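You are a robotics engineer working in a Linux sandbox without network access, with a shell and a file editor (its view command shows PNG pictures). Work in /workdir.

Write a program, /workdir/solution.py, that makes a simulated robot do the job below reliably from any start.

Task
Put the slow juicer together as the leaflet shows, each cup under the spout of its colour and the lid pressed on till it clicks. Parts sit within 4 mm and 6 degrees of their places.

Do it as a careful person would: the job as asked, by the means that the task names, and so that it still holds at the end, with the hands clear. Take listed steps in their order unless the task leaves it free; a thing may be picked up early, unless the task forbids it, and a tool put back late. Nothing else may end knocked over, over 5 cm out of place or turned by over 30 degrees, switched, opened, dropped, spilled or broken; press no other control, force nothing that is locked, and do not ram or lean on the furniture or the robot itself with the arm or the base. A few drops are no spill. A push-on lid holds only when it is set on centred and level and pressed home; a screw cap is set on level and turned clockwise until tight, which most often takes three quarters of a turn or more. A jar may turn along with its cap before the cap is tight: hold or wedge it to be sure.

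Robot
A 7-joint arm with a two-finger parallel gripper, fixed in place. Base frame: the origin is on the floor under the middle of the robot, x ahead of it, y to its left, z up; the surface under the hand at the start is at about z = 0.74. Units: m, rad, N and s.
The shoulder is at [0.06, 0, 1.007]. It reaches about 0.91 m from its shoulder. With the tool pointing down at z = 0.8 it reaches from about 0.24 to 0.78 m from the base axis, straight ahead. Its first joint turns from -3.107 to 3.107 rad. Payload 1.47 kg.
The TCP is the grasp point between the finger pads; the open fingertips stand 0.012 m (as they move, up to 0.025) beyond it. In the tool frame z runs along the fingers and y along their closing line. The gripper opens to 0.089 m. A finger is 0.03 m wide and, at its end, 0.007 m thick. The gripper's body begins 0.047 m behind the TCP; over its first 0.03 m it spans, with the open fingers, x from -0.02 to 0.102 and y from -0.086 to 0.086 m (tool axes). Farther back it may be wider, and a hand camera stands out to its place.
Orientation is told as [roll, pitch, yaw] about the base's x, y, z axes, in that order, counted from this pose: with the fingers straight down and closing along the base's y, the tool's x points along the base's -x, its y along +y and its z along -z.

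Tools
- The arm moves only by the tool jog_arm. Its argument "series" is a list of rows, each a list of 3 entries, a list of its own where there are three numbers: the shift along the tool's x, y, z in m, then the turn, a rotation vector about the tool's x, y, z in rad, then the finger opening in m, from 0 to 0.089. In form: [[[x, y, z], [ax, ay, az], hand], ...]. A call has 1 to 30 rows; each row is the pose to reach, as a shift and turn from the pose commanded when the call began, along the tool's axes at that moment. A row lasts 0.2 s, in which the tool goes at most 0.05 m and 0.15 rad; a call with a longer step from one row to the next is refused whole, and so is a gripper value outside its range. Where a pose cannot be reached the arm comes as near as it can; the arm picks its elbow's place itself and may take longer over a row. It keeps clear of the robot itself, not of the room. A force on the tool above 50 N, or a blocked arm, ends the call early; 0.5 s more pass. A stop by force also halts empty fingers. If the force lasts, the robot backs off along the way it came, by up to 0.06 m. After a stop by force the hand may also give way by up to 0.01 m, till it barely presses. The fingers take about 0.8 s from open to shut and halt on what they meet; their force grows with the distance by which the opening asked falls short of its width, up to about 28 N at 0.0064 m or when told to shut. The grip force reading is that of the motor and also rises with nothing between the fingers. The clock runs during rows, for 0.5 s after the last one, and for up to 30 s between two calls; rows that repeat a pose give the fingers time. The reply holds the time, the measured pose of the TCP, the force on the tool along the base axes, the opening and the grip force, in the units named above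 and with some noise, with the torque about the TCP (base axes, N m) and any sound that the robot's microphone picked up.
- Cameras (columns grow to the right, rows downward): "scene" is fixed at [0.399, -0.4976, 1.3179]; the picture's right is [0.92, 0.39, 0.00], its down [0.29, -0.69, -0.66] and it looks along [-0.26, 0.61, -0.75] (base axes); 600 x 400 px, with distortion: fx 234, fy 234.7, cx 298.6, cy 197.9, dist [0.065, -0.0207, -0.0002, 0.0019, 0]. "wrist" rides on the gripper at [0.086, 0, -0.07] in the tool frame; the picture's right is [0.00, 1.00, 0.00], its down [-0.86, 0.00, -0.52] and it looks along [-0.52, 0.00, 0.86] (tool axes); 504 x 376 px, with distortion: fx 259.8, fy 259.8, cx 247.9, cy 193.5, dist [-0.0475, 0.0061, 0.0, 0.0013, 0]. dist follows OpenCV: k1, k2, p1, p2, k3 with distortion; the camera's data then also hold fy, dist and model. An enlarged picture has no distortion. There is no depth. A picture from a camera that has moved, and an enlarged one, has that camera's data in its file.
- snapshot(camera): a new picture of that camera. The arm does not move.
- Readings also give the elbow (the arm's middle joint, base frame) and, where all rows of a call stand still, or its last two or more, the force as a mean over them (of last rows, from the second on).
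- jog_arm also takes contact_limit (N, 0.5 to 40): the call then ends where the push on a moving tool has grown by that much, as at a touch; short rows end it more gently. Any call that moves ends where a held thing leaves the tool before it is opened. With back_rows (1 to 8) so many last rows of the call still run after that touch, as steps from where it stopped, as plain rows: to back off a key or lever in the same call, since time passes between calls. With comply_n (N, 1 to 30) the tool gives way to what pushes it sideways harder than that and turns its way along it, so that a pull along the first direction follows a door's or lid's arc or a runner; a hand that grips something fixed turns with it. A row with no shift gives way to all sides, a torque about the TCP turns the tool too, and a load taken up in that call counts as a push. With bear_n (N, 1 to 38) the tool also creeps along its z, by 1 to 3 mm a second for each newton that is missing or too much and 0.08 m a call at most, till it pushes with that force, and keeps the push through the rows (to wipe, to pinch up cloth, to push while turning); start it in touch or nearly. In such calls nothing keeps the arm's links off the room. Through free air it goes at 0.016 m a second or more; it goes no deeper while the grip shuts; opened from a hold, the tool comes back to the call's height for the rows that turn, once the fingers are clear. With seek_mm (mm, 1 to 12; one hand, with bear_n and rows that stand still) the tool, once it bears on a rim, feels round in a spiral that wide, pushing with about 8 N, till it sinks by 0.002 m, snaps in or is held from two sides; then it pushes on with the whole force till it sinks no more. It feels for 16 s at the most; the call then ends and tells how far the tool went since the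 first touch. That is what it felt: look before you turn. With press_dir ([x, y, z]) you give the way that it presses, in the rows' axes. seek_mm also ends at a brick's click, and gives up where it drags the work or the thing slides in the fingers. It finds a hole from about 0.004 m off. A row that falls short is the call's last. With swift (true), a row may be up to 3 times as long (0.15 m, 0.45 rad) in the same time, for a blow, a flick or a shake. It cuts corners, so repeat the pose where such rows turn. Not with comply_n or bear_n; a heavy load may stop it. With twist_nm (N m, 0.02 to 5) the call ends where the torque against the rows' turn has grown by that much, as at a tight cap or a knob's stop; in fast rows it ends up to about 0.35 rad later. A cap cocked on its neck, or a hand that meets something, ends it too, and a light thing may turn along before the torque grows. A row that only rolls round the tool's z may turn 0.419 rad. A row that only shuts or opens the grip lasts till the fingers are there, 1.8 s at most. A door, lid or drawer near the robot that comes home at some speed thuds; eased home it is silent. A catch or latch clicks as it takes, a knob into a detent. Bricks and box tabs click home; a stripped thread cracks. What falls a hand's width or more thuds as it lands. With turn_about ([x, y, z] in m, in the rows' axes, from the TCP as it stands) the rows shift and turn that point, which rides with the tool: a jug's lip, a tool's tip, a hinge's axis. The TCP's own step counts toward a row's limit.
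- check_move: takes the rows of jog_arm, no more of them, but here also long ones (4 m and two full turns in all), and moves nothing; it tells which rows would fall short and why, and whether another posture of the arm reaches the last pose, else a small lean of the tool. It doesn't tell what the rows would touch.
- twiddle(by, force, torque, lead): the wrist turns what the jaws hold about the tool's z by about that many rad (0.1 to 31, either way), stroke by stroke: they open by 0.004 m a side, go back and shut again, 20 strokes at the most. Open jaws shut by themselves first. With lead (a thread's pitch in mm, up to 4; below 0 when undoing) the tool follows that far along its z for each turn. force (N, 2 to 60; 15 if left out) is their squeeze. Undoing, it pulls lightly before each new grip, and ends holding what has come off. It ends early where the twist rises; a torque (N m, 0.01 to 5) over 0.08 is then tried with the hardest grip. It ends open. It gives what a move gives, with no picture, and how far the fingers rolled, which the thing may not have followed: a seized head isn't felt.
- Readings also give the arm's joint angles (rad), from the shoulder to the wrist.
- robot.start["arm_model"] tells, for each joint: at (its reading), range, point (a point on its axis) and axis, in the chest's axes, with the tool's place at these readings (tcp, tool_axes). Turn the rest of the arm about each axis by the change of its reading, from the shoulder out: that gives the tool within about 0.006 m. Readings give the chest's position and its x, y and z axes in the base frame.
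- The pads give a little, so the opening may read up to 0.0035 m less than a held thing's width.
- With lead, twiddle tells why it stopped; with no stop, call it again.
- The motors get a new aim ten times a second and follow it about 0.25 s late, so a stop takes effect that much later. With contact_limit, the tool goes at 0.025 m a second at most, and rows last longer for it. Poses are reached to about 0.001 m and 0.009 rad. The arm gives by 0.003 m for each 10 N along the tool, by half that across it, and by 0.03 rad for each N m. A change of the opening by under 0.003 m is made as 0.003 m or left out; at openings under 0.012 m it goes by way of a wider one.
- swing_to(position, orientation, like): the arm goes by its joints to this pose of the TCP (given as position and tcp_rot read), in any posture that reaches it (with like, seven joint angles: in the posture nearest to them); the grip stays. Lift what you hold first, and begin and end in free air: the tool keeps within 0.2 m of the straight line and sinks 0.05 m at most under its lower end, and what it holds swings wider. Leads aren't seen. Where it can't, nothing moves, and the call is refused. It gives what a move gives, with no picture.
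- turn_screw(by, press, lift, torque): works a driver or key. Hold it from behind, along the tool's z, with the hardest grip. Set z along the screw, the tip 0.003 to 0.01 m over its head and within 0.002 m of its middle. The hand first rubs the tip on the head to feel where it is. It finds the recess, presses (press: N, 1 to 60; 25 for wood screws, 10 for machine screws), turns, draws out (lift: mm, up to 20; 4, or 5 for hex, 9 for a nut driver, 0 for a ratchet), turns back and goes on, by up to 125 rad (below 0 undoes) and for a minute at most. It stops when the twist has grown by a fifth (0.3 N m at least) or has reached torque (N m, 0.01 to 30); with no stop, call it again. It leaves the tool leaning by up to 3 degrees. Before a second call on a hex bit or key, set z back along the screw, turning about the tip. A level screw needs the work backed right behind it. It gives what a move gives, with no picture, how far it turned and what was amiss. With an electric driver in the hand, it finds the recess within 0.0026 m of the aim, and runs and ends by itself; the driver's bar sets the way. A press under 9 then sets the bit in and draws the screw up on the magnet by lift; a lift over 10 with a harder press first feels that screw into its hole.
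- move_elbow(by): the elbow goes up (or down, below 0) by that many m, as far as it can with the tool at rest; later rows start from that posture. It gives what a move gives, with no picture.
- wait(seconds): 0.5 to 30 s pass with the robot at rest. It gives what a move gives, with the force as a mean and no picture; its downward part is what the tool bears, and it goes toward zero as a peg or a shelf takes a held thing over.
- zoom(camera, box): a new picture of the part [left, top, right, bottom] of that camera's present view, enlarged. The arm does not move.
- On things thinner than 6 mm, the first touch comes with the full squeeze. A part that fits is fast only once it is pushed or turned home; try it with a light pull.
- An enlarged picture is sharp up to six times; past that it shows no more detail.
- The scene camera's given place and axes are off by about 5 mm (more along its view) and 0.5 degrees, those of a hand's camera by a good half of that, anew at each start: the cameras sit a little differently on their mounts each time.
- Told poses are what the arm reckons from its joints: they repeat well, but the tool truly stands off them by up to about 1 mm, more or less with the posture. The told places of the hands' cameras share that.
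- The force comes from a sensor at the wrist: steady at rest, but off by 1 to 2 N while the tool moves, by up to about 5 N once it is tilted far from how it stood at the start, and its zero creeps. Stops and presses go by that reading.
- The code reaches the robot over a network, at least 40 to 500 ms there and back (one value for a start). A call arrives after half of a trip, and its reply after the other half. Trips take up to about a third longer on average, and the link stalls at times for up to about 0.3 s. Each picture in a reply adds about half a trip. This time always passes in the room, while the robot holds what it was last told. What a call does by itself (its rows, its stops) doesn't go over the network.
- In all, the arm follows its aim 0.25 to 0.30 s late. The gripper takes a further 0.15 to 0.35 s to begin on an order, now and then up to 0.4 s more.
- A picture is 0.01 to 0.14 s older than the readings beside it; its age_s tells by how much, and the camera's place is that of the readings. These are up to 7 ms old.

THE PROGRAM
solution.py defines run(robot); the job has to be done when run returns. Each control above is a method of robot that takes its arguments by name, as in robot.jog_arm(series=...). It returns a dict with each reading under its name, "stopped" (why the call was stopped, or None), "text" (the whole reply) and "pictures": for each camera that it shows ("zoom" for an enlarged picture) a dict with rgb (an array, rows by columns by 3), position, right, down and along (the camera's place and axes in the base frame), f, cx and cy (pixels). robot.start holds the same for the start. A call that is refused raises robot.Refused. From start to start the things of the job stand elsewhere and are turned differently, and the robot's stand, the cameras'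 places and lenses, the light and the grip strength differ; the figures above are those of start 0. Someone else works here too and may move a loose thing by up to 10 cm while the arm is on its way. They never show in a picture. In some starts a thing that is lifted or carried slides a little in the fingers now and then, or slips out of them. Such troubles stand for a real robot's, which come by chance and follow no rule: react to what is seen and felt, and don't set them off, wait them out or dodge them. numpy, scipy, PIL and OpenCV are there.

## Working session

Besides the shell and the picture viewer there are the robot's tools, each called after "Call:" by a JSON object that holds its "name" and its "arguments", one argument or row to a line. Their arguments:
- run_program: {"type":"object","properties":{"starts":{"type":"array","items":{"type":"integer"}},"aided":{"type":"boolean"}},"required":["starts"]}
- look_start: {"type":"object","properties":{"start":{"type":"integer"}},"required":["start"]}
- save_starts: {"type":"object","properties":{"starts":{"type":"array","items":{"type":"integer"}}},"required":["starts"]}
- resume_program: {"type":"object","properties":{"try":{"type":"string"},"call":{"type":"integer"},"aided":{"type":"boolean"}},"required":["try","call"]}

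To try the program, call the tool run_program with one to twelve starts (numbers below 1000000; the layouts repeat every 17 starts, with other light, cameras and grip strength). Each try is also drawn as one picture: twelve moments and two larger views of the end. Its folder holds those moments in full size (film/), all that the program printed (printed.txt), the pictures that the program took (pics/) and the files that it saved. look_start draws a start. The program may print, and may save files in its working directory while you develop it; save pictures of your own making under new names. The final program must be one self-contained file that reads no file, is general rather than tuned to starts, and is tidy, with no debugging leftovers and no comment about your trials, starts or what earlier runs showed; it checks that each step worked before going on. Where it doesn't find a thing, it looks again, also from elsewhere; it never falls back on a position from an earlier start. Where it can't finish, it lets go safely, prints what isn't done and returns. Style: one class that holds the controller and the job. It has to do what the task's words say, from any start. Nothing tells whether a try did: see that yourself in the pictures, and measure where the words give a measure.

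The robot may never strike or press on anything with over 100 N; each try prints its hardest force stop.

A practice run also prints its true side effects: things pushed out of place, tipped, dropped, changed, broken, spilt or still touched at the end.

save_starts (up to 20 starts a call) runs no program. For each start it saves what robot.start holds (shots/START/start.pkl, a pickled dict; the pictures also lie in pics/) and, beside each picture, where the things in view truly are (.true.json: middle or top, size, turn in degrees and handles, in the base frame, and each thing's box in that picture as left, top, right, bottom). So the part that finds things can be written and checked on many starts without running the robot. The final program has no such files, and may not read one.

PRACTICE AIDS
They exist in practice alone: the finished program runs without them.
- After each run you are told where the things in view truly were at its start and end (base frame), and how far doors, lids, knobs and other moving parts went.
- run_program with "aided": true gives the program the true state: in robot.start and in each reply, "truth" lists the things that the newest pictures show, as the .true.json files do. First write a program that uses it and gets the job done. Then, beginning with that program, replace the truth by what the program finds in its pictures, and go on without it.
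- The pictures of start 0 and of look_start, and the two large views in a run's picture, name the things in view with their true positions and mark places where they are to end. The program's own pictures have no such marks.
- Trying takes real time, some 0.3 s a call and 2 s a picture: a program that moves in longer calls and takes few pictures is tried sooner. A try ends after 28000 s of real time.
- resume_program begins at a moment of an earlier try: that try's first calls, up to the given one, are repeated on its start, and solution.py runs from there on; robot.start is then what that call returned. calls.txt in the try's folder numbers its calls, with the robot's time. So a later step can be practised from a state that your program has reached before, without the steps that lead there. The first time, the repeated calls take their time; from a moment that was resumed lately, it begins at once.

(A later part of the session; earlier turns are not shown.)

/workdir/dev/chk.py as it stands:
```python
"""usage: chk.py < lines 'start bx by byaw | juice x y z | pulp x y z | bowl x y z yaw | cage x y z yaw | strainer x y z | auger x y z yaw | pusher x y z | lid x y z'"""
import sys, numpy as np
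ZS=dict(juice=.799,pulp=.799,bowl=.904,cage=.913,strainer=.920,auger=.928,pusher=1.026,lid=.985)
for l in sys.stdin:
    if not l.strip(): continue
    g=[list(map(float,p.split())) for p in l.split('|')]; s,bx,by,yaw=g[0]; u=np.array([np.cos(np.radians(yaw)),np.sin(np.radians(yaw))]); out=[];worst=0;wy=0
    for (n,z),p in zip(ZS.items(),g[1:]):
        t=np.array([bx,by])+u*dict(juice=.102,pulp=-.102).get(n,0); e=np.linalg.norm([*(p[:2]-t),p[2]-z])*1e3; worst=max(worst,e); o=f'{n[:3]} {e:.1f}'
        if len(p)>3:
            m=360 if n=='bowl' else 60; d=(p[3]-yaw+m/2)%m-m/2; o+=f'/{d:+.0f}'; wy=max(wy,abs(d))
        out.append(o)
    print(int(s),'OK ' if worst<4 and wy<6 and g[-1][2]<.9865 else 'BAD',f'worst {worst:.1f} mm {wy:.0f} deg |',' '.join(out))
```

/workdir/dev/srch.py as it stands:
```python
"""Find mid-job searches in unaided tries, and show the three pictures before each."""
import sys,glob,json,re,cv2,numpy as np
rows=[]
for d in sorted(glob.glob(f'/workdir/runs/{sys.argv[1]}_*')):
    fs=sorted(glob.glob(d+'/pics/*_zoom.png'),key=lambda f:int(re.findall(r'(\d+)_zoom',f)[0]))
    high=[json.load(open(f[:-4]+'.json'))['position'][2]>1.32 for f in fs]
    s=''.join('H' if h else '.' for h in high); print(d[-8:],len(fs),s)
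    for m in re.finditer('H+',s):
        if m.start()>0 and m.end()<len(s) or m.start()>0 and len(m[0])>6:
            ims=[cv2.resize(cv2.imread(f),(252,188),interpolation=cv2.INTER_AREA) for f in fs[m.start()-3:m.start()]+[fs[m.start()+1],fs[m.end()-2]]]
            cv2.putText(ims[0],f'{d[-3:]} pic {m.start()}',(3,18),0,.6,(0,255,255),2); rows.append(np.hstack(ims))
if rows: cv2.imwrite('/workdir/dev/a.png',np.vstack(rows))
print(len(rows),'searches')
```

View /workdir/dev/a.png

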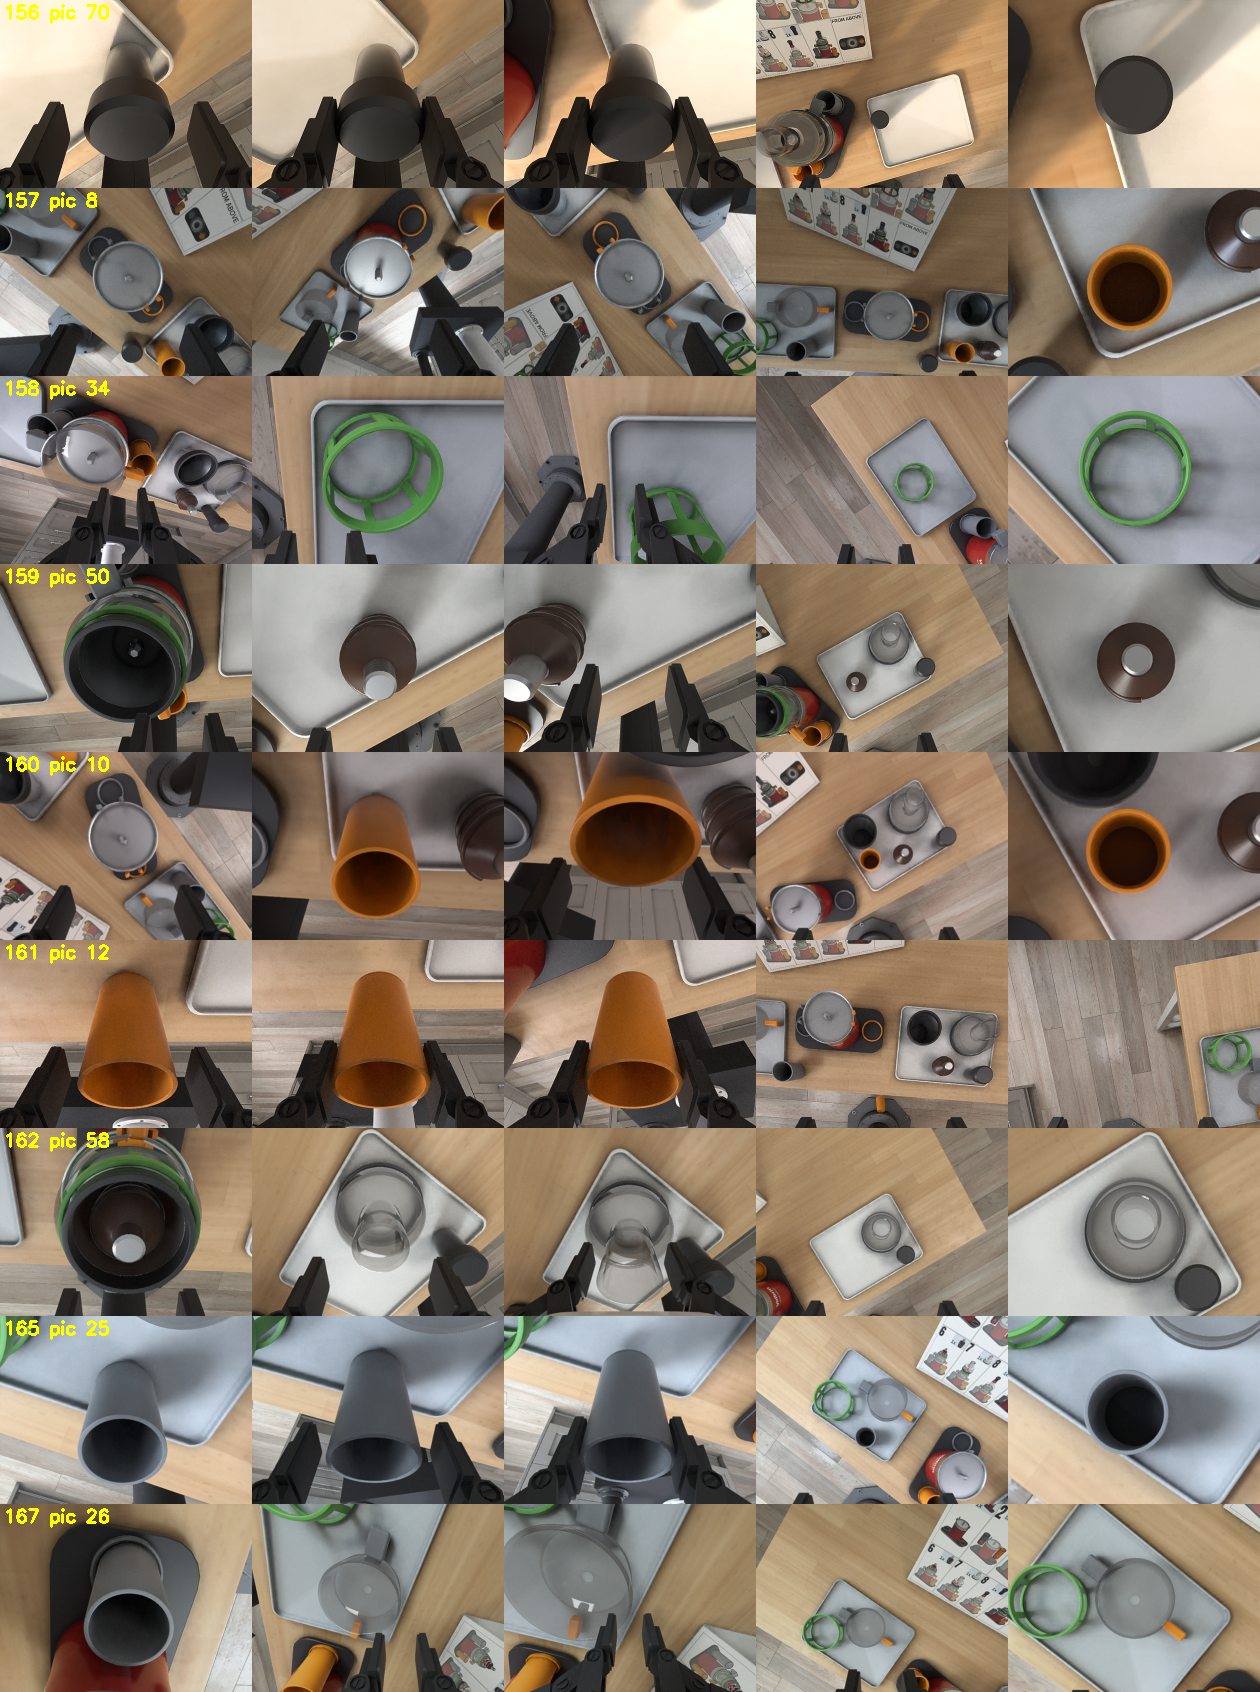

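Call:
{"name": "run_program", "arguments": {
  "starts": [168,169,170,171,172,173,174,175,176,177,178,179],
  "aided": false
}}

```text
start 168: the program ran to its end; ended at 510 s after 287 calls; force stops 0; side effects: none; picture: runs/034_start168/film.png
truly, at the start (base frame, m): juicer motor base middle [0.302, 0.523, 0.823], turned -120.0 degrees; juice cup middle [0.422, 0.317, 0.792], turned -56.0 degrees; pulp cup middle [0.105, 0.572, 0.792], turned -45.0 degrees; juicing bowl middle [0.146, 0.697, 0.774], turned -45.0 degrees; wiper cage middle [-0.008, 0.721, 0.779], turned -45.0 degrees; strainer basket middle [0.542, 0.361, 0.786], turned -142.0 degrees; auger middle [0.481, 0.243, 0.79], turned -56.0 degrees; pusher middle [0.5, 0.164, 0.789], turned -167.0 degrees; feed chute lid middle [0.613, 0.228, 0.807], turned -56.0 degrees; white drying tray middle [0.54, 0.266, 0.746], turned -56.0 degrees
truly, at the end (base frame, m): juicer motor base middle [0.302, 0.523, 0.823], turned -120.0 degrees; juice cup middle [0.251, 0.434, 0.799], turned 103.0 degrees; pulp cup middle [0.352, 0.611, 0.799], turned -75.0 degrees; juicing bowl middle [0.301, 0.522, 0.904], turned -120.0 degrees; wiper cage middle [0.301, 0.524, 0.913], turned -117.0 degrees; strainer basket middle [0.302, 0.522, 0.92], turned -113.0 degrees; auger middle [0.302, 0.522, 0.928], turned -61.0 degrees; pusher middle [0.301, 0.523, 1.026], turned -86.0 degrees; feed chute lid middle [0.301, 0.522, 0.985], turned -7.0 degrees

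start 169: the program ran to its end; ended at 510 s after 286 calls; force stops 0; side effects: none; picture: runs/034_start169/film.png
truly, at the start (base frame, m): juicer motor base middle [0.698, 0.103, 0.823], turned -172.0 degrees; juice cup middle [0.621, -0.064, 0.792], turned -55.0 degrees; pulp cup middle [0.555, 0.249, 0.787], turned 29.0 degrees; juicing bowl middle [0.717, 0.389, 0.774], turned -90.0 degrees; wiper cage middle [0.625, 0.515, 0.779], turned -90.0 degrees; strainer basket middle [0.724, -0.086, 0.786], turned -93.0 degrees; auger middle [0.606, -0.155, 0.79], turned -93.0 degrees; pusher middle [0.585, -0.255, 0.789], turned -93.0 degrees; feed chute lid middle [0.703, -0.246, 0.807], turned -93.0 degrees
truly, at the end (base frame, m): juicer motor base middle [0.698, 0.103, 0.823], turned -172.0 degrees; juice cup middle [0.596, 0.088, 0.799], turned -17.0 degrees; pulp cup middle [0.8, 0.117, 0.799], turned 36.0 degrees; juicing bowl middle [0.698, 0.103, 0.904], turned -173.0 degrees; wiper cage middle [0.697, 0.102, 0.913], turned -109.0 degrees; strainer basket middle [0.698, 0.103, 0.92], turned -45.0 degrees; auger middle [0.698, 0.103, 0.928], turned -52.0 degrees; pusher middle [0.699, 0.103, 1.026], turned -73.0 degrees; feed chute lid middle [0.698, 0.103, 0.985], turned -45.0 degrees

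start 170: the program ran to its end; ended at 538 s after 327 calls; force stops 0; side effects: none; picture: runs/034_start170/film.png
truly, at the start (base frame, m): juicer motor base middle [0.498, 0.16, 0.823], turned -90.0 degrees; juice cup middle [0.378, 0.033, 0.787], turned 112.0 degrees; pulp cup middle [0.379, 0.38, 0.792], turned -90.0 degrees; juicing bowl middle [0.496, 0.44, 0.774], turned -90.0 degrees; wiper cage middle [0.404, 0.566, 0.779], turned -90.0 degrees; strainer basket middle [0.505, -0.072, 0.786], turned -90.0 degrees; auger middle [0.391, -0.147, 0.79], turned -90.0 degrees; pusher middle [0.37, -0.261, 0.789], turned -24.0 degrees; feed chute lid middle [0.493, -0.232, 0.807], turned -90.0 degrees; white drying tray middle [0.453, -0.16, 0.746], turned -90.0 degrees
truly, at the end (base frame, m): juicer motor base middle [0.498, 0.16, 0.823], turned -90.0 degrees; juice cup middle [0.499, 0.057, 0.799], turned 72.0 degrees; pulp cup middle [0.497, 0.263, 0.799], turned -12.0 degrees; juicing bowl middle [0.498, 0.16, 0.904], turned -91.0 degrees; wiper cage middle [0.498, 0.159, 0.913], turned -150.0 degrees; strainer basket middle [0.498, 0.16, 0.92], turned -59.0 degrees; auger middle [0.498, 0.16, 0.928], turned -29.0 degrees; pusher middle [0.498, 0.161, 1.026], turned 35.0 degrees; feed chute lid middle [0.498, 0.16, 0.985], turned -39.0 degrees

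start 171: the program ran to its end; ended at 595 s after 331 calls; force stops 0; side effects: none; picture: runs/034_start171/film.png
truly, at the start (base frame, m): juicer motor base middle [0.345, 0.43, 0.823], turned -45.0 degrees; juice cup middle [0.318, 0.237, 0.787], turned -21.0 degrees; pulp cup middle [0.157, 0.417, 0.787], turned 36.0 degrees; juicing bowl middle [0.146, 0.626, 0.774], turned -45.0 degrees; wiper cage middle [-0.008, 0.651, 0.779], turned -45.0 degrees; strainer basket middle [0.536, 0.274, 0.786], turned -64.0 degrees; auger middle [0.501, 0.125, 0.79], turned -39.0 degrees; pusher middle [0.559, 0.05, 0.789], turned -97.0 degrees; feed chute lid middle [0.632, 0.15, 0.807], turned -39.0 degrees; white drying tray middle [0.551, 0.164, 0.746], turned -39.0 degrees
truly, at the end (base frame, m): juicer motor base middle [0.345, 0.43, 0.823], turned -45.0 degrees; juice cup middle [0.416, 0.358, 0.799], turned 25.0 degrees; pulp cup middle [0.273, 0.501, 0.799], turned 61.0 degrees; juicing bowl middle [0.345, 0.429, 0.904], turned -44.0 degrees; wiper cage middle [0.345, 0.429, 0.913], turned -106.0 degrees; strainer basket middle [0.345, 0.43, 0.92], turned -28.0 degrees; auger middle [0.344, 0.43, 0.928], turned 16.0 degrees; pusher middle [0.345, 0.43, 1.026], turned -52.0 degrees; feed chute lid middle [0.345, 0.429, 0.985], turned 5.0 degrees

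start 172: the program ran to its end; ended at 515 s after 306 calls; force stops 0; side effects: none; picture: runs/034_start172/film.png
truly, at the start (base frame, m): juicer motor base middle [0.391, 0.391, 0.823], turned -50.0 degrees; juice cup middle [0.367, 0.214, 0.787], turned 92.0 degrees; pulp cup middle [0.126, 0.469, 0.792], turned 52.0 degrees; juicing bowl middle [0.181, 0.591, 0.774], turned -45.0 degrees; wiper cage middle [0.027, 0.615, 0.779], turned -45.0 degrees; strainer basket middle [0.559, 0.22, 0.786], turned -42.0 degrees; auger middle [0.538, 0.085, 0.79], turned -42.0 degrees; pusher middle [0.603, 0.005, 0.789], turned -42.0 degrees; feed chute lid middle [0.67, 0.104, 0.807], turned -42.0 degrees; grey drying tray middle [0.122, 0.589, 0.746], turned -45.0 degrees
truly, at the end (base frame, m): juicer motor base middle [0.391, 0.391, 0.823], turned -50.0 degrees; juice cup middle [0.455, 0.313, 0.799], turned 22.0 degrees; pulp cup middle [0.325, 0.469, 0.799], turned 131.0 degrees; juicing bowl middle [0.391, 0.39, 0.904], turned -50.0 degrees; wiper cage middle [0.392, 0.391, 0.913], turned -109.0 degrees; strainer basket middle [0.391, 0.391, 0.92], turned -22.0 degrees; auger middle [0.391, 0.391, 0.928], turned 12.0 degrees; pusher middle [0.39, 0.39, 1.026], turned 8.0 degrees; feed chute lid middle [0.391, 0.39, 0.985], turned 0.0 degrees

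start 173: the program ran to its end; ended at 556 s after 290 calls; force stops 0; side effects: none; picture: runs/034_start173/film.png
truly, at the start (base frame, m): juicer motor base middle [0.389, 0.385, 0.823], turned -170.0 degrees; juice cup middle [0.449, 0.163, 0.792], turned -45.0 degrees; pulp cup middle [0.141, 0.484, 0.792], turned -134.0 degrees; juicing bowl middle [0.181, 0.591, 0.774], turned -45.0 degrees; wiper cage middle [0.027, 0.615, 0.779], turned -45.0 degrees; strainer basket middle [0.549, 0.235, 0.786], turned -45.0 degrees; auger middle [0.522, 0.102, 0.79], turned -45.0 degrees; pusher middle [0.6, -0.002, 0.789], turned -66.0 degrees; feed chute lid middle [0.654, 0.114, 0.807], turned -45.0 degrees; white drying tray middle [0.575, 0.136, 0.746], turned -45.0 degrees
truly, at the end (base frame, m): juicer motor base middle [0.389, 0.385, 0.823], turned -170.0 degrees; juice cup middle [0.289, 0.368, 0.799], turned 154.0 degrees; pulp cup middle [0.49, 0.403, 0.799], turned -154.0 degrees; juicing bowl middle [0.389, 0.385, 0.904], turned -171.0 degrees; wiper cage middle [0.39, 0.384, 0.913], turned -110.0 degrees; strainer basket middle [0.388, 0.385, 0.92], turned -15.0 degrees; auger middle [0.389, 0.385, 0.928], turned 13.0 degrees; pusher middle [0.389, 0.384, 1.026], turned -14.0 degrees; feed chute lid middle [0.389, 0.385, 0.985], turned -7.0 degrees

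start 174: the program ran to its end; ended at 524 s after 281 calls; force stops 0; side effects: none; picture: runs/034_start174/film.png
truly, at the start (base frame, m): juicer motor base middle [0.438, 0.391, 0.823], turned -50.0 degrees; juice cup middle [0.528, 0.175, 0.792], turned -48.0 degrees; pulp cup middle [0.185, 0.488, 0.792], turned 32.0 degrees; juicing bowl middle [0.252, 0.591, 0.774], turned -45.0 degrees; wiper cage middle [0.098, 0.615, 0.779], turned -45.0 degrees; strainer basket middle [0.632, 0.242, 0.786], turned -48.0 degrees; auger middle [0.598, 0.11, 0.79], turned -48.0 degrees; pusher middle [0.436, 0.211, 0.784], turned -139.0 degrees; feed chute lid middle [0.73, 0.115, 0.807], turned -48.0 degrees
truly, at the end (base frame, m): juicer motor base middle [0.438, 0.391, 0.823], turned -50.0 degrees; juice cup middle [0.504, 0.313, 0.799], turned -167.0 degrees; pulp cup middle [0.372, 0.469, 0.799], turned 112.0 degrees; juicing bowl middle [0.438, 0.391, 0.904], turned -51.0 degrees; wiper cage middle [0.439, 0.391, 0.913], turned -110.0 degrees; strainer basket middle [0.438, 0.39, 0.92], turned -27.0 degrees; auger middle [0.438, 0.39, 0.928], turned -51.0 degrees; pusher middle [0.437, 0.391, 1.026], turned -109.0 degrees; feed chute lid middle [0.438, 0.391, 0.985], turned -7.0 degrees

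start 175: the program ran to its end; ended at 655 s after 310 calls; force stops 0; side effects: none; picture: runs/034_start175/film.png
truly, at the start (base frame, m): juicer motor base middle [0.598, 0.174, 0.823], turned -92.0 degrees; juice cup middle [0.492, -0.033, 0.792], turned -93.0 degrees; pulp cup middle [0.467, 0.278, 0.787], turned 136.0 degrees; juicing bowl middle [0.596, 0.44, 0.774], turned -90.0 degrees; wiper cage middle [0.504, 0.566, 0.779], turned -90.0 degrees; strainer basket middle [0.613, -0.059, 0.786], turned -93.0 degrees; auger middle [0.496, -0.128, 0.79], turned -93.0 degrees; pusher middle [0.461, -0.256, 0.789], turned -114.0 degrees; feed chute lid middle [0.594, -0.218, 0.807], turned -93.0 degrees; white drying tray middle [0.557, -0.144, 0.746], turned -93.0 degrees
truly, at the end (base frame, m): juicer motor base middle [0.598, 0.174, 0.823], turned -92.0 degrees; juice cup middle [0.594, 0.073, 0.799], turned 165.0 degrees; pulp cup middle [0.6, 0.276, 0.799], turned 134.0 degrees; juicing bowl middle [0.598, 0.174, 0.904], turned -91.0 degrees; wiper cage middle [0.597, 0.176, 0.913], turned -152.0 degrees; strainer basket middle [0.597, 0.173, 0.92], turned -63.0 degrees; auger middle [0.598, 0.174, 0.928], turned -31.0 degrees; pusher middle [0.598, 0.175, 1.026], turned -45.0 degrees; feed chute lid middle [0.598, 0.174, 0.985], turned -55.0 degrees

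start 176: the program ran to its end; ended at 519 s after 319 calls; force stops 0; side effects: none; picture: runs/034_start176/film.png
truly, at the start (base frame, m): juicer motor base middle [0.51, 0.383, 0.823], turned -122.0 degrees; juice cup middle [0.567, 0.215, 0.792], turned -47.0 degrees; pulp cup middle [0.301, 0.416, 0.787], turned 23.0 degrees; juicing bowl middle [0.287, 0.626, 0.774], turned -45.0 degrees; wiper cage middle [0.133, 0.651, 0.779], turned -45.0 degrees; strainer basket middle [0.685, 0.293, 0.786], turned 16.0 degrees; auger middle [0.637, 0.15, 0.79], turned -47.0 degrees; pusher middle [0.717, 0.041, 0.789], turned 39.0 degrees; feed chute lid middle [0.769, 0.157, 0.807], turned -47.0 degrees; grey drying tray middle [0.228, 0.624, 0.746], turned -45.0 degrees
truly, at the end (base frame, m): juicer motor base middle [0.51, 0.383, 0.823], turned -122.0 degrees; juice cup middle [0.456, 0.297, 0.799], turned -119.0 degrees; pulp cup middle [0.563, 0.469, 0.799], turned 11.0 degrees; juicing bowl middle [0.51, 0.382, 0.904], turned -122.0 degrees; wiper cage middle [0.511, 0.381, 0.913], turned -59.0 degrees; strainer basket middle [0.51, 0.383, 0.92], turned 34.0 degrees; auger middle [0.51, 0.383, 0.928], turned -1.0 degrees; pusher middle [0.509, 0.383, 1.026], turned 51.0 degrees; feed chute lid middle [0.51, 0.382, 0.985], turned -32.0 degrees

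start 177: the program ran to its end; ended at 569 s after 288 calls; force stops 0; side effects: none; picture: runs/034_start177/film.png
truly, at the start (base frame, m): juicer motor base middle [0.356, 0.303, 0.823], turned 113.0 degrees; juice cup middle [0.504, 0.132, 0.792], turned -42.0 degrees; pulp cup middle [0.176, 0.431, 0.792], turned -45.0 degrees; juicing bowl middle [0.216, 0.556, 0.774], turned -45.0 degrees; wiper cage middle [0.062, 0.58, 0.779], turned -45.0 degrees; strainer basket middle [0.6, 0.21, 0.786], turned -42.0 degrees; auger middle [0.58, 0.075, 0.79], turned -42.0 degrees; pusher middle [0.655, -0.023, 0.789], turned 3.0 degrees; feed chute lid middle [0.711, 0.095, 0.807], turned -42.0 degrees; white drying tray middle [0.631, 0.113, 0.746], turned -42.0 degrees
truly, at the end (base frame, m): juicer motor base middle [0.356, 0.303, 0.823], turned 113.0 degrees; juice cup middle [0.315, 0.397, 0.799], turned -19.0 degrees; pulp cup middle [0.396, 0.21, 0.799], turned -122.0 degrees; juicing bowl middle [0.356, 0.304, 0.904], turned 113.0 degrees; wiper cage middle [0.355, 0.304, 0.913], turned -66.0 degrees; strainer basket middle [0.356, 0.303, 0.92], turned -18.0 degrees; auger middle [0.356, 0.303, 0.928], turned -6.0 degrees; pusher middle [0.355, 0.304, 1.026], turned 47.0 degrees; feed chute lid middle [0.356, 0.304, 0.985], turned -8.0 degrees

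start 178: the program ran to its end; ended at 767 s after 492 calls; force stops 0; side effects: sj pusher on the floor; picture: runs/034_start178/film.png
truly, at the start (base frame, m): juicer motor base middle [0.548, 0.16, 0.823], turned -90.0 degrees; juice cup middle [0.417, 0.031, 0.787], turned 87.0 degrees; pulp cup middle [0.405, 0.292, 0.787], turned 50.0 degrees; juicing bowl middle [0.546, 0.44, 0.774], turned -90.0 degrees; wiper cage middle [0.454, 0.566, 0.779], turned -90.0 degrees; strainer basket middle [0.553, -0.087, 0.786], turned -173.0 degrees; auger middle [0.455, -0.163, 0.79], turned -91.0 degrees; pusher middle [0.438, -0.263, 0.789], turned -91.0 degrees; feed chute lid middle [0.556, -0.248, 0.807], turned -91.0 degrees; white drying tray middle [0.517, -0.176, 0.746], turned -91.0 degrees
truly, at the end (base frame, m): juicer motor base middle [0.548, 0.16, 0.823], turned -90.0 degrees; juice cup middle [0.548, 0.059, 0.799], turned 18.0 degrees; pulp cup middle [0.547, 0.263, 0.799], turned 41.0 degrees; juicing bowl middle [0.548, 0.161, 0.904], turned -91.0 degrees; wiper cage middle [0.549, 0.162, 0.913], turned -146.0 degrees; strainer basket middle [0.548, 0.161, 0.92], turned -144.0 degrees; auger middle [0.548, 0.16, 0.928], turned -30.0 degrees; feed chute lid middle [0.548, 0.161, 0.985], turned -40.0 degrees
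Stopped: the pusher was not found. Not done: pusher

start 179: the program ran to its end; ended at 492 s after 283 calls; force stops 0; side effects: none; picture: runs/034_start179/film.png
truly, at the start (base frame, m): juicer motor base middle [0.421, 0.453, 0.823], turned 41.0 degrees; juice cup middle [0.435, 0.26, 0.787], turned -91.0 degrees; pulp cup middle [0.211, 0.537, 0.792], turned -45.0 degrees; juicing bowl middle [0.252, 0.662, 0.774], turned -45.0 degrees; wiper cage middle [0.098, 0.686, 0.779], turned -45.0 degrees; strainer basket middle [0.631, 0.294, 0.786], turned -45.0 degrees; auger middle [0.603, 0.161, 0.79], turned -45.0 degrees; pusher middle [0.663, 0.078, 0.789], turned -45.0 degrees; feed chute lid middle [0.735, 0.172, 0.807], turned -45.0 degrees
truly, at the end (base frame, m): juicer motor base middle [0.421, 0.453, 0.823], turned 41.0 degrees; juice cup middle [0.497, 0.522, 0.799], turned -71.0 degrees; pulp cup middle [0.345, 0.386, 0.799], turned 136.0 degrees; juicing bowl middle [0.421, 0.453, 0.904], turned 42.0 degrees; wiper cage middle [0.421, 0.453, 0.913], turned -78.0 degrees; strainer basket middle [0.421, 0.453, 0.92], turned -14.0 degrees; auger middle [0.421, 0.453, 0.928], turned -22.0 degrees; pusher middle [0.42, 0.454, 1.026], turned -33.0 degrees; feed chute lid middle [0.421, 0.453, 0.985], turned 17.0 degrees
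```

```bash
cd /workdir; python dev/chk.py <<'E'
168 .302 .523 -120|.251 .434 .799|.352 .611 .799|.301 .522 .904 -120|.301 .524 .913 -117|.302 .522 .92|.302 .522 .928 -61|.301 .523 1.026|.301 .522 .985
169 .698 .103 -172|.596 .088 .799|.8 .117 .799|.698 .103 .904 -173|.697 .102 .913 -109|.698 .103 .92|.698 .103 .928 -52|.699 .103 1.026|.698 .103 .985
170 .498 .16 -90|.499 .057 .799|.497 .263 .799|.498 .16 .904 -91|.498 .159 .913 -150|.498 .16 .92|.498 .16 .928 -29|.498 .161 1.026|.498 .16 .985
171 .345 .43 -45|.416 .358 .799|.273 .501 .799|.345 .429 .904 -44|.345 .429 .913 -106|.345 .43 .92|.344 .43 .928 16|.345 .43 1.026|.345 .429 .985
172 .391 .391 -50|.455 .313 .799|.325 .469 .799|.391 .39 .904 -50|.392 .391 .913 -109|.391 .391 .92|.391 .391 .928 12|.39 .39 1.026|.391 .39 .985
173 .389 .385 -170|.289 .368 .799|.49 .403 .799|.389 .385 .904 -171|.39 .384 .913 -110|.388 .385 .92|.389 .385 .928 13|.389 .384 1.026|.389 .385 .985
174 .438 .391 -50|.504 .313 .799|.372 .469 .799|.438 .391 .904 -51|.439 .391 .913 -110|.438 .39 .92|.438 .39 .928 -51|.437 .391 1.026|.438 .391 .985
175 .598 .174 -92|.594 .073 .799|.6 .276 .799|.598 .174 .904 -91|.597 .176 .913 -152|.597 .173 .92|.598 .174 .928 -31|.598 .175 1.026|.598 .174 .985
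176 .51 .383 -122|.456 .297 .799|.563 .469 .799|.51 .382 .904 -122|.511 .381 .913 -59|.51 .383 .92|.51 .383 .928 -1|.509 .383 1.026|.51 .382 .985
177 .356 .303 113|.315 .397 .799|.396 .21 .799|.356 .304 .904 113|.355 .304 .913 -66|.356 .303 .92|.356 .303 .928 -6|.355 .304 1.026|.356 .304 .985
179 .421 .453 41|.497 .522 .799|.345 .386 .799|.421 .453 .904 42|.421 .453 .913 -78|.421 .453 .92|.421 .453 .928 -22|.42 .454 1.026|.421 .453 .985
E
python dev/srch.py 034
```

```text
168 OK  worst 1.4 mm 3 deg | jui 0.7 pul 1.1 bow 1.4/+0 cag 1.4/+3 str 1.0 aug 1.0/-1 pus 1.0 lid 1.4
169 OK  worst 1.4 mm 3 deg | jui 1.3 pul 1.0 bow 0.0/-1 cag 1.4/+3 str 0.0 aug 0.0/+0 pus 1.0 lid 0.0
170 OK  worst 1.4 mm 1 deg | jui 1.4 pul 1.4 bow 0.0/-1 cag 1.0/+0 str 0.0 aug 0.0/+1 pus 1.0 lid 0.0
171 OK  worst 1.1 mm 1 deg | jui 1.1 pul 1.1 bow 1.0/+1 cag 1.0/-1 str 0.0 aug 1.0/+1 pus 0.0 lid 1.0
172 OK  worst 1.6 mm 2 deg | jui 1.6 pul 0.5 bow 1.0/+0 cag 1.0/+1 str 0.0 aug 0.0/+2 pus 1.4 lid 1.0
173 OK  worst 1.4 mm 3 deg | jui 0.8 pul 0.6 bow 0.0/-1 cag 1.4/+0 str 1.0 aug 0.0/+3 pus 1.0 lid 0.0
174 OK  worst 1.0 mm 1 deg | jui 0.5 pul 0.5 bow 0.0/-1 cag 1.0/+0 str 1.0 aug 1.0/-1 pus 1.0 lid 0.0
175 OK  worst 2.2 mm 1 deg | jui 1.0 pul 1.6 bow 0.0/+1 cag 2.2/+0 str 1.4 aug 0.0/+1 pus 1.0 lid 0.0
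176 OK  worst 2.2 mm 3 deg | jui 0.5 pul 1.2 bow 1.0/+0 cag 2.2/+3 str 0.0 aug 0.0/+1 pus 1.0 lid 1.0
177 OK  worst 1.4 mm 1 deg | jui 1.2 pul 0.9 bow 1.0/+0 cag 1.4/+1 str 0.0 aug 0.0/+1 pus 1.4 lid 1.0
179 OK  worst 2.3 mm 3 deg | jui 2.3 pul 1.0 bow 0.0/+1 cag 0.0/+1 str 0.0 aug 0.0/-3 pus 1.4 lid 0.0
start168 78 HHHH....................................................................HHHHHH
start169 78 HHHH....................................................................HHHHHH
start170 92 HHHH....HHHHHH..........HHHHHH........................................................HHHHHH
start171 92 HHHH....HHHHHH..HHHHHH................................................................HHHHHH
start172 85 HHHH.....................................................HHHHHH................HHHHHH
start173 78 HHHH....................................................................HHHHHH
start174 78 HHHH....................................................................HHHHHH
start175 86 HHHH......HHHHHH................................................................HHHHHH
start176 88 HHHH..............................HHHHHH..........................................HHHHHH
start177 78 HHHH....................................................................HHHHHH
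start178 145 HHHH......................................HHHHHH............................HHHHHHHHHHHHHHHHHHHHHHHHHHHHHHHHHHHHHHHHHHHHHHHHHHHHHHHHHHHHHHHHHHHHH
start179 78 HHHH....................................................................HHHHHH
9 searches
```

View /workdir/dev/a.png

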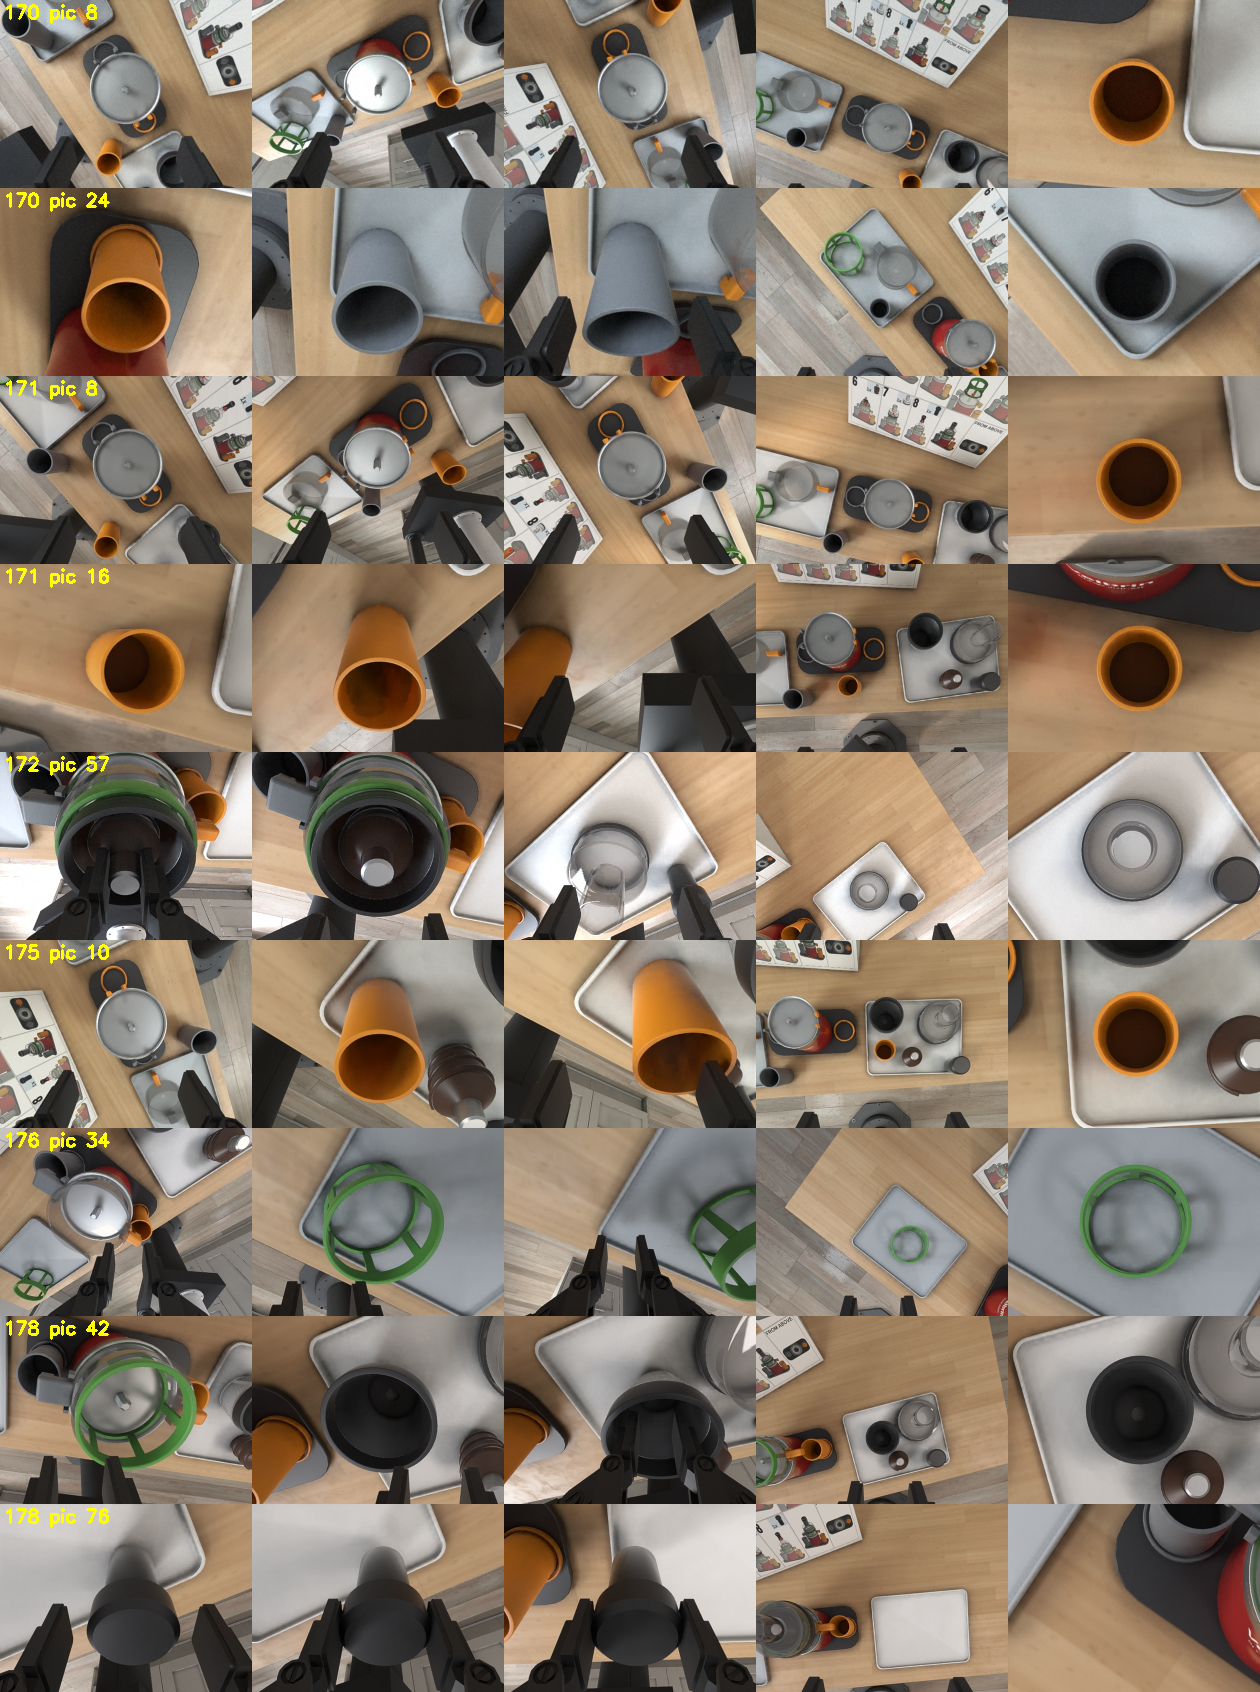

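```bash
cd /workdir; python - <<'E'
import cv2,glob,numpy as np
ims=[]
for s in range(168,180):
    last=sorted(glob.glob(f'runs/034_start{s}/film/*.png'))[-1]; im=cv2.resize(cv2.imread(last),(450,300),interpolation=cv2.INTER_AREA)
    cv2.putText(im,str(s),(5,20),0,.7,(0,255,255),2); ims.append(im)
cv2.imwrite('dev/b.png',np.vstack([np.hstack(ims[i:i+3]) for i in range(0,12,3)]))
E
awk '$1>=262 && $1<=292' runs/034_start178/calls.txt | tr '\n' ';'; echo; cmp solution.py runs/034_start178/solution.py && cmp solution.py runs/033_start156/solution.py && echo "solution.py unchanged over both batches"; grep -n "open(\|truth\|pickle\|print(" solution.py
```

```text
262 431.0 s jog_arm;263 433.0 s jog_arm;264 434.6 s jog_arm;265 436.9 s swing_to;266 440.4 s jog_arm;267 440.4 s zoom;268 443.3 s jog_arm;269 446.5 s jog_arm;270 446.6 s zoom;271 448.4 s jog_arm;272 449.8 s jog_arm;273 450.9 s jog_arm;274 451.0 s zoom;275 452.2 s jog_arm;276 456.4 s jog_arm;277 456.5 s zoom;278 461.3 s jog_arm;279 462.5 s jog_arm;280 464.2 s jog_arm;281 465.4 s jog_arm;282 467.4 s swing_to;283 468.4 s jog_arm;284 468.5 s zoom;285 470.6 s swing_to;286 472.4 s jog_arm;287 472.4 s zoom;288 474.5 s swing_to;289 476.3 s jog_arm;290 476.4 s zoom;291 485.3 s swing_to;292 486.4 s jog_arm;
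solution.py unchanged over both batches
1003:            print(f'Stopped: {trouble}. Not done:', ', '.join(undone))
```

View /workdir/runs/034_start178/film.png

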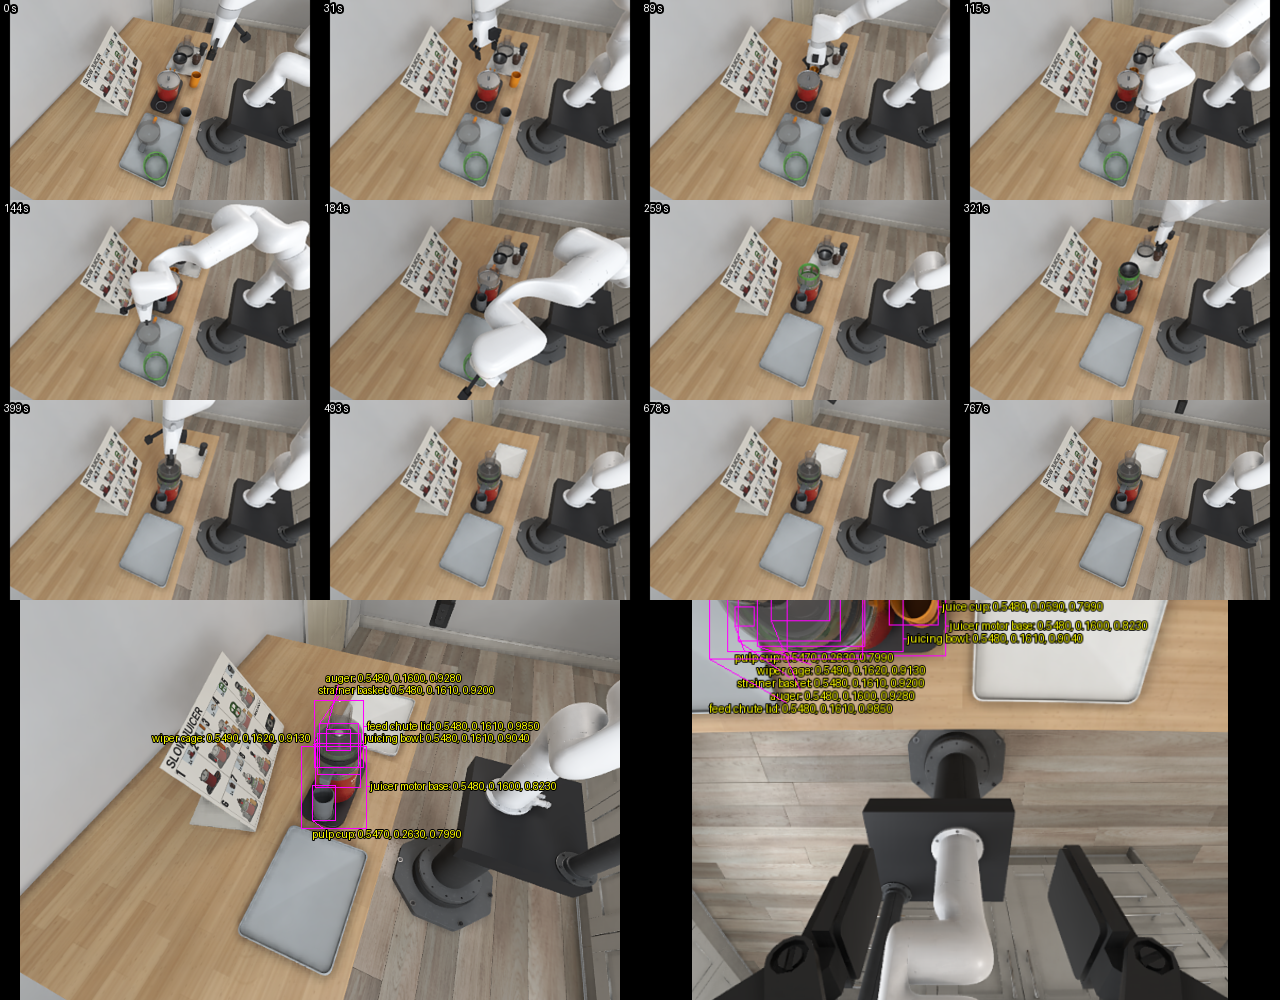

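View /workdir/dev/b.png

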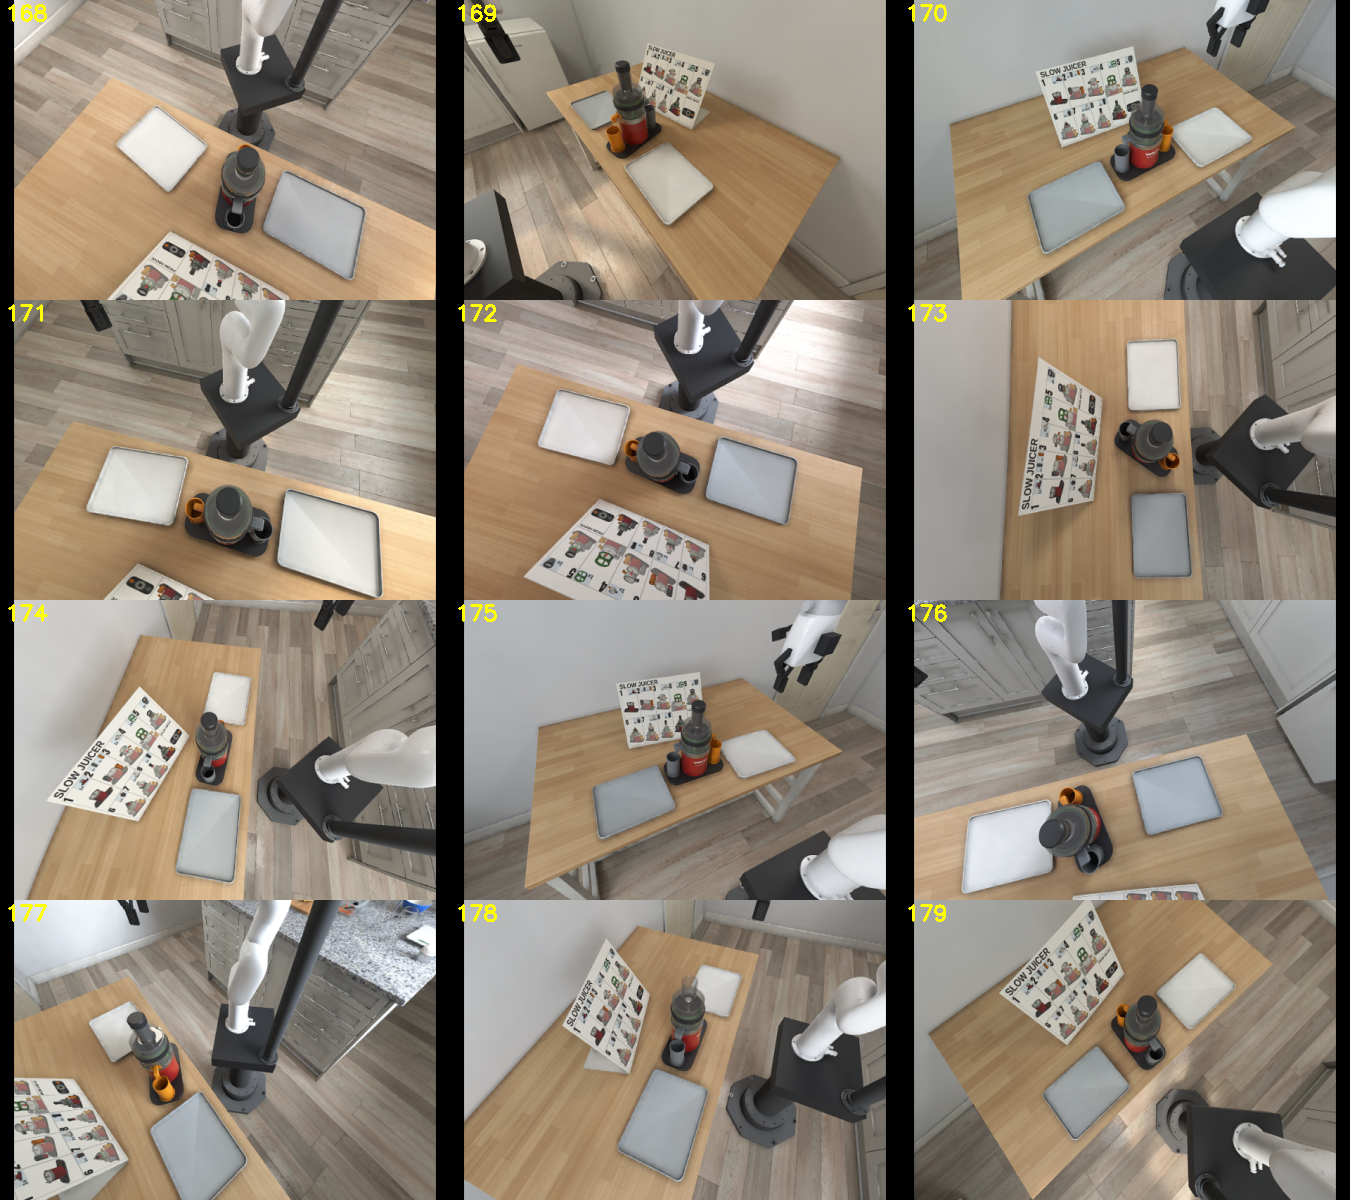

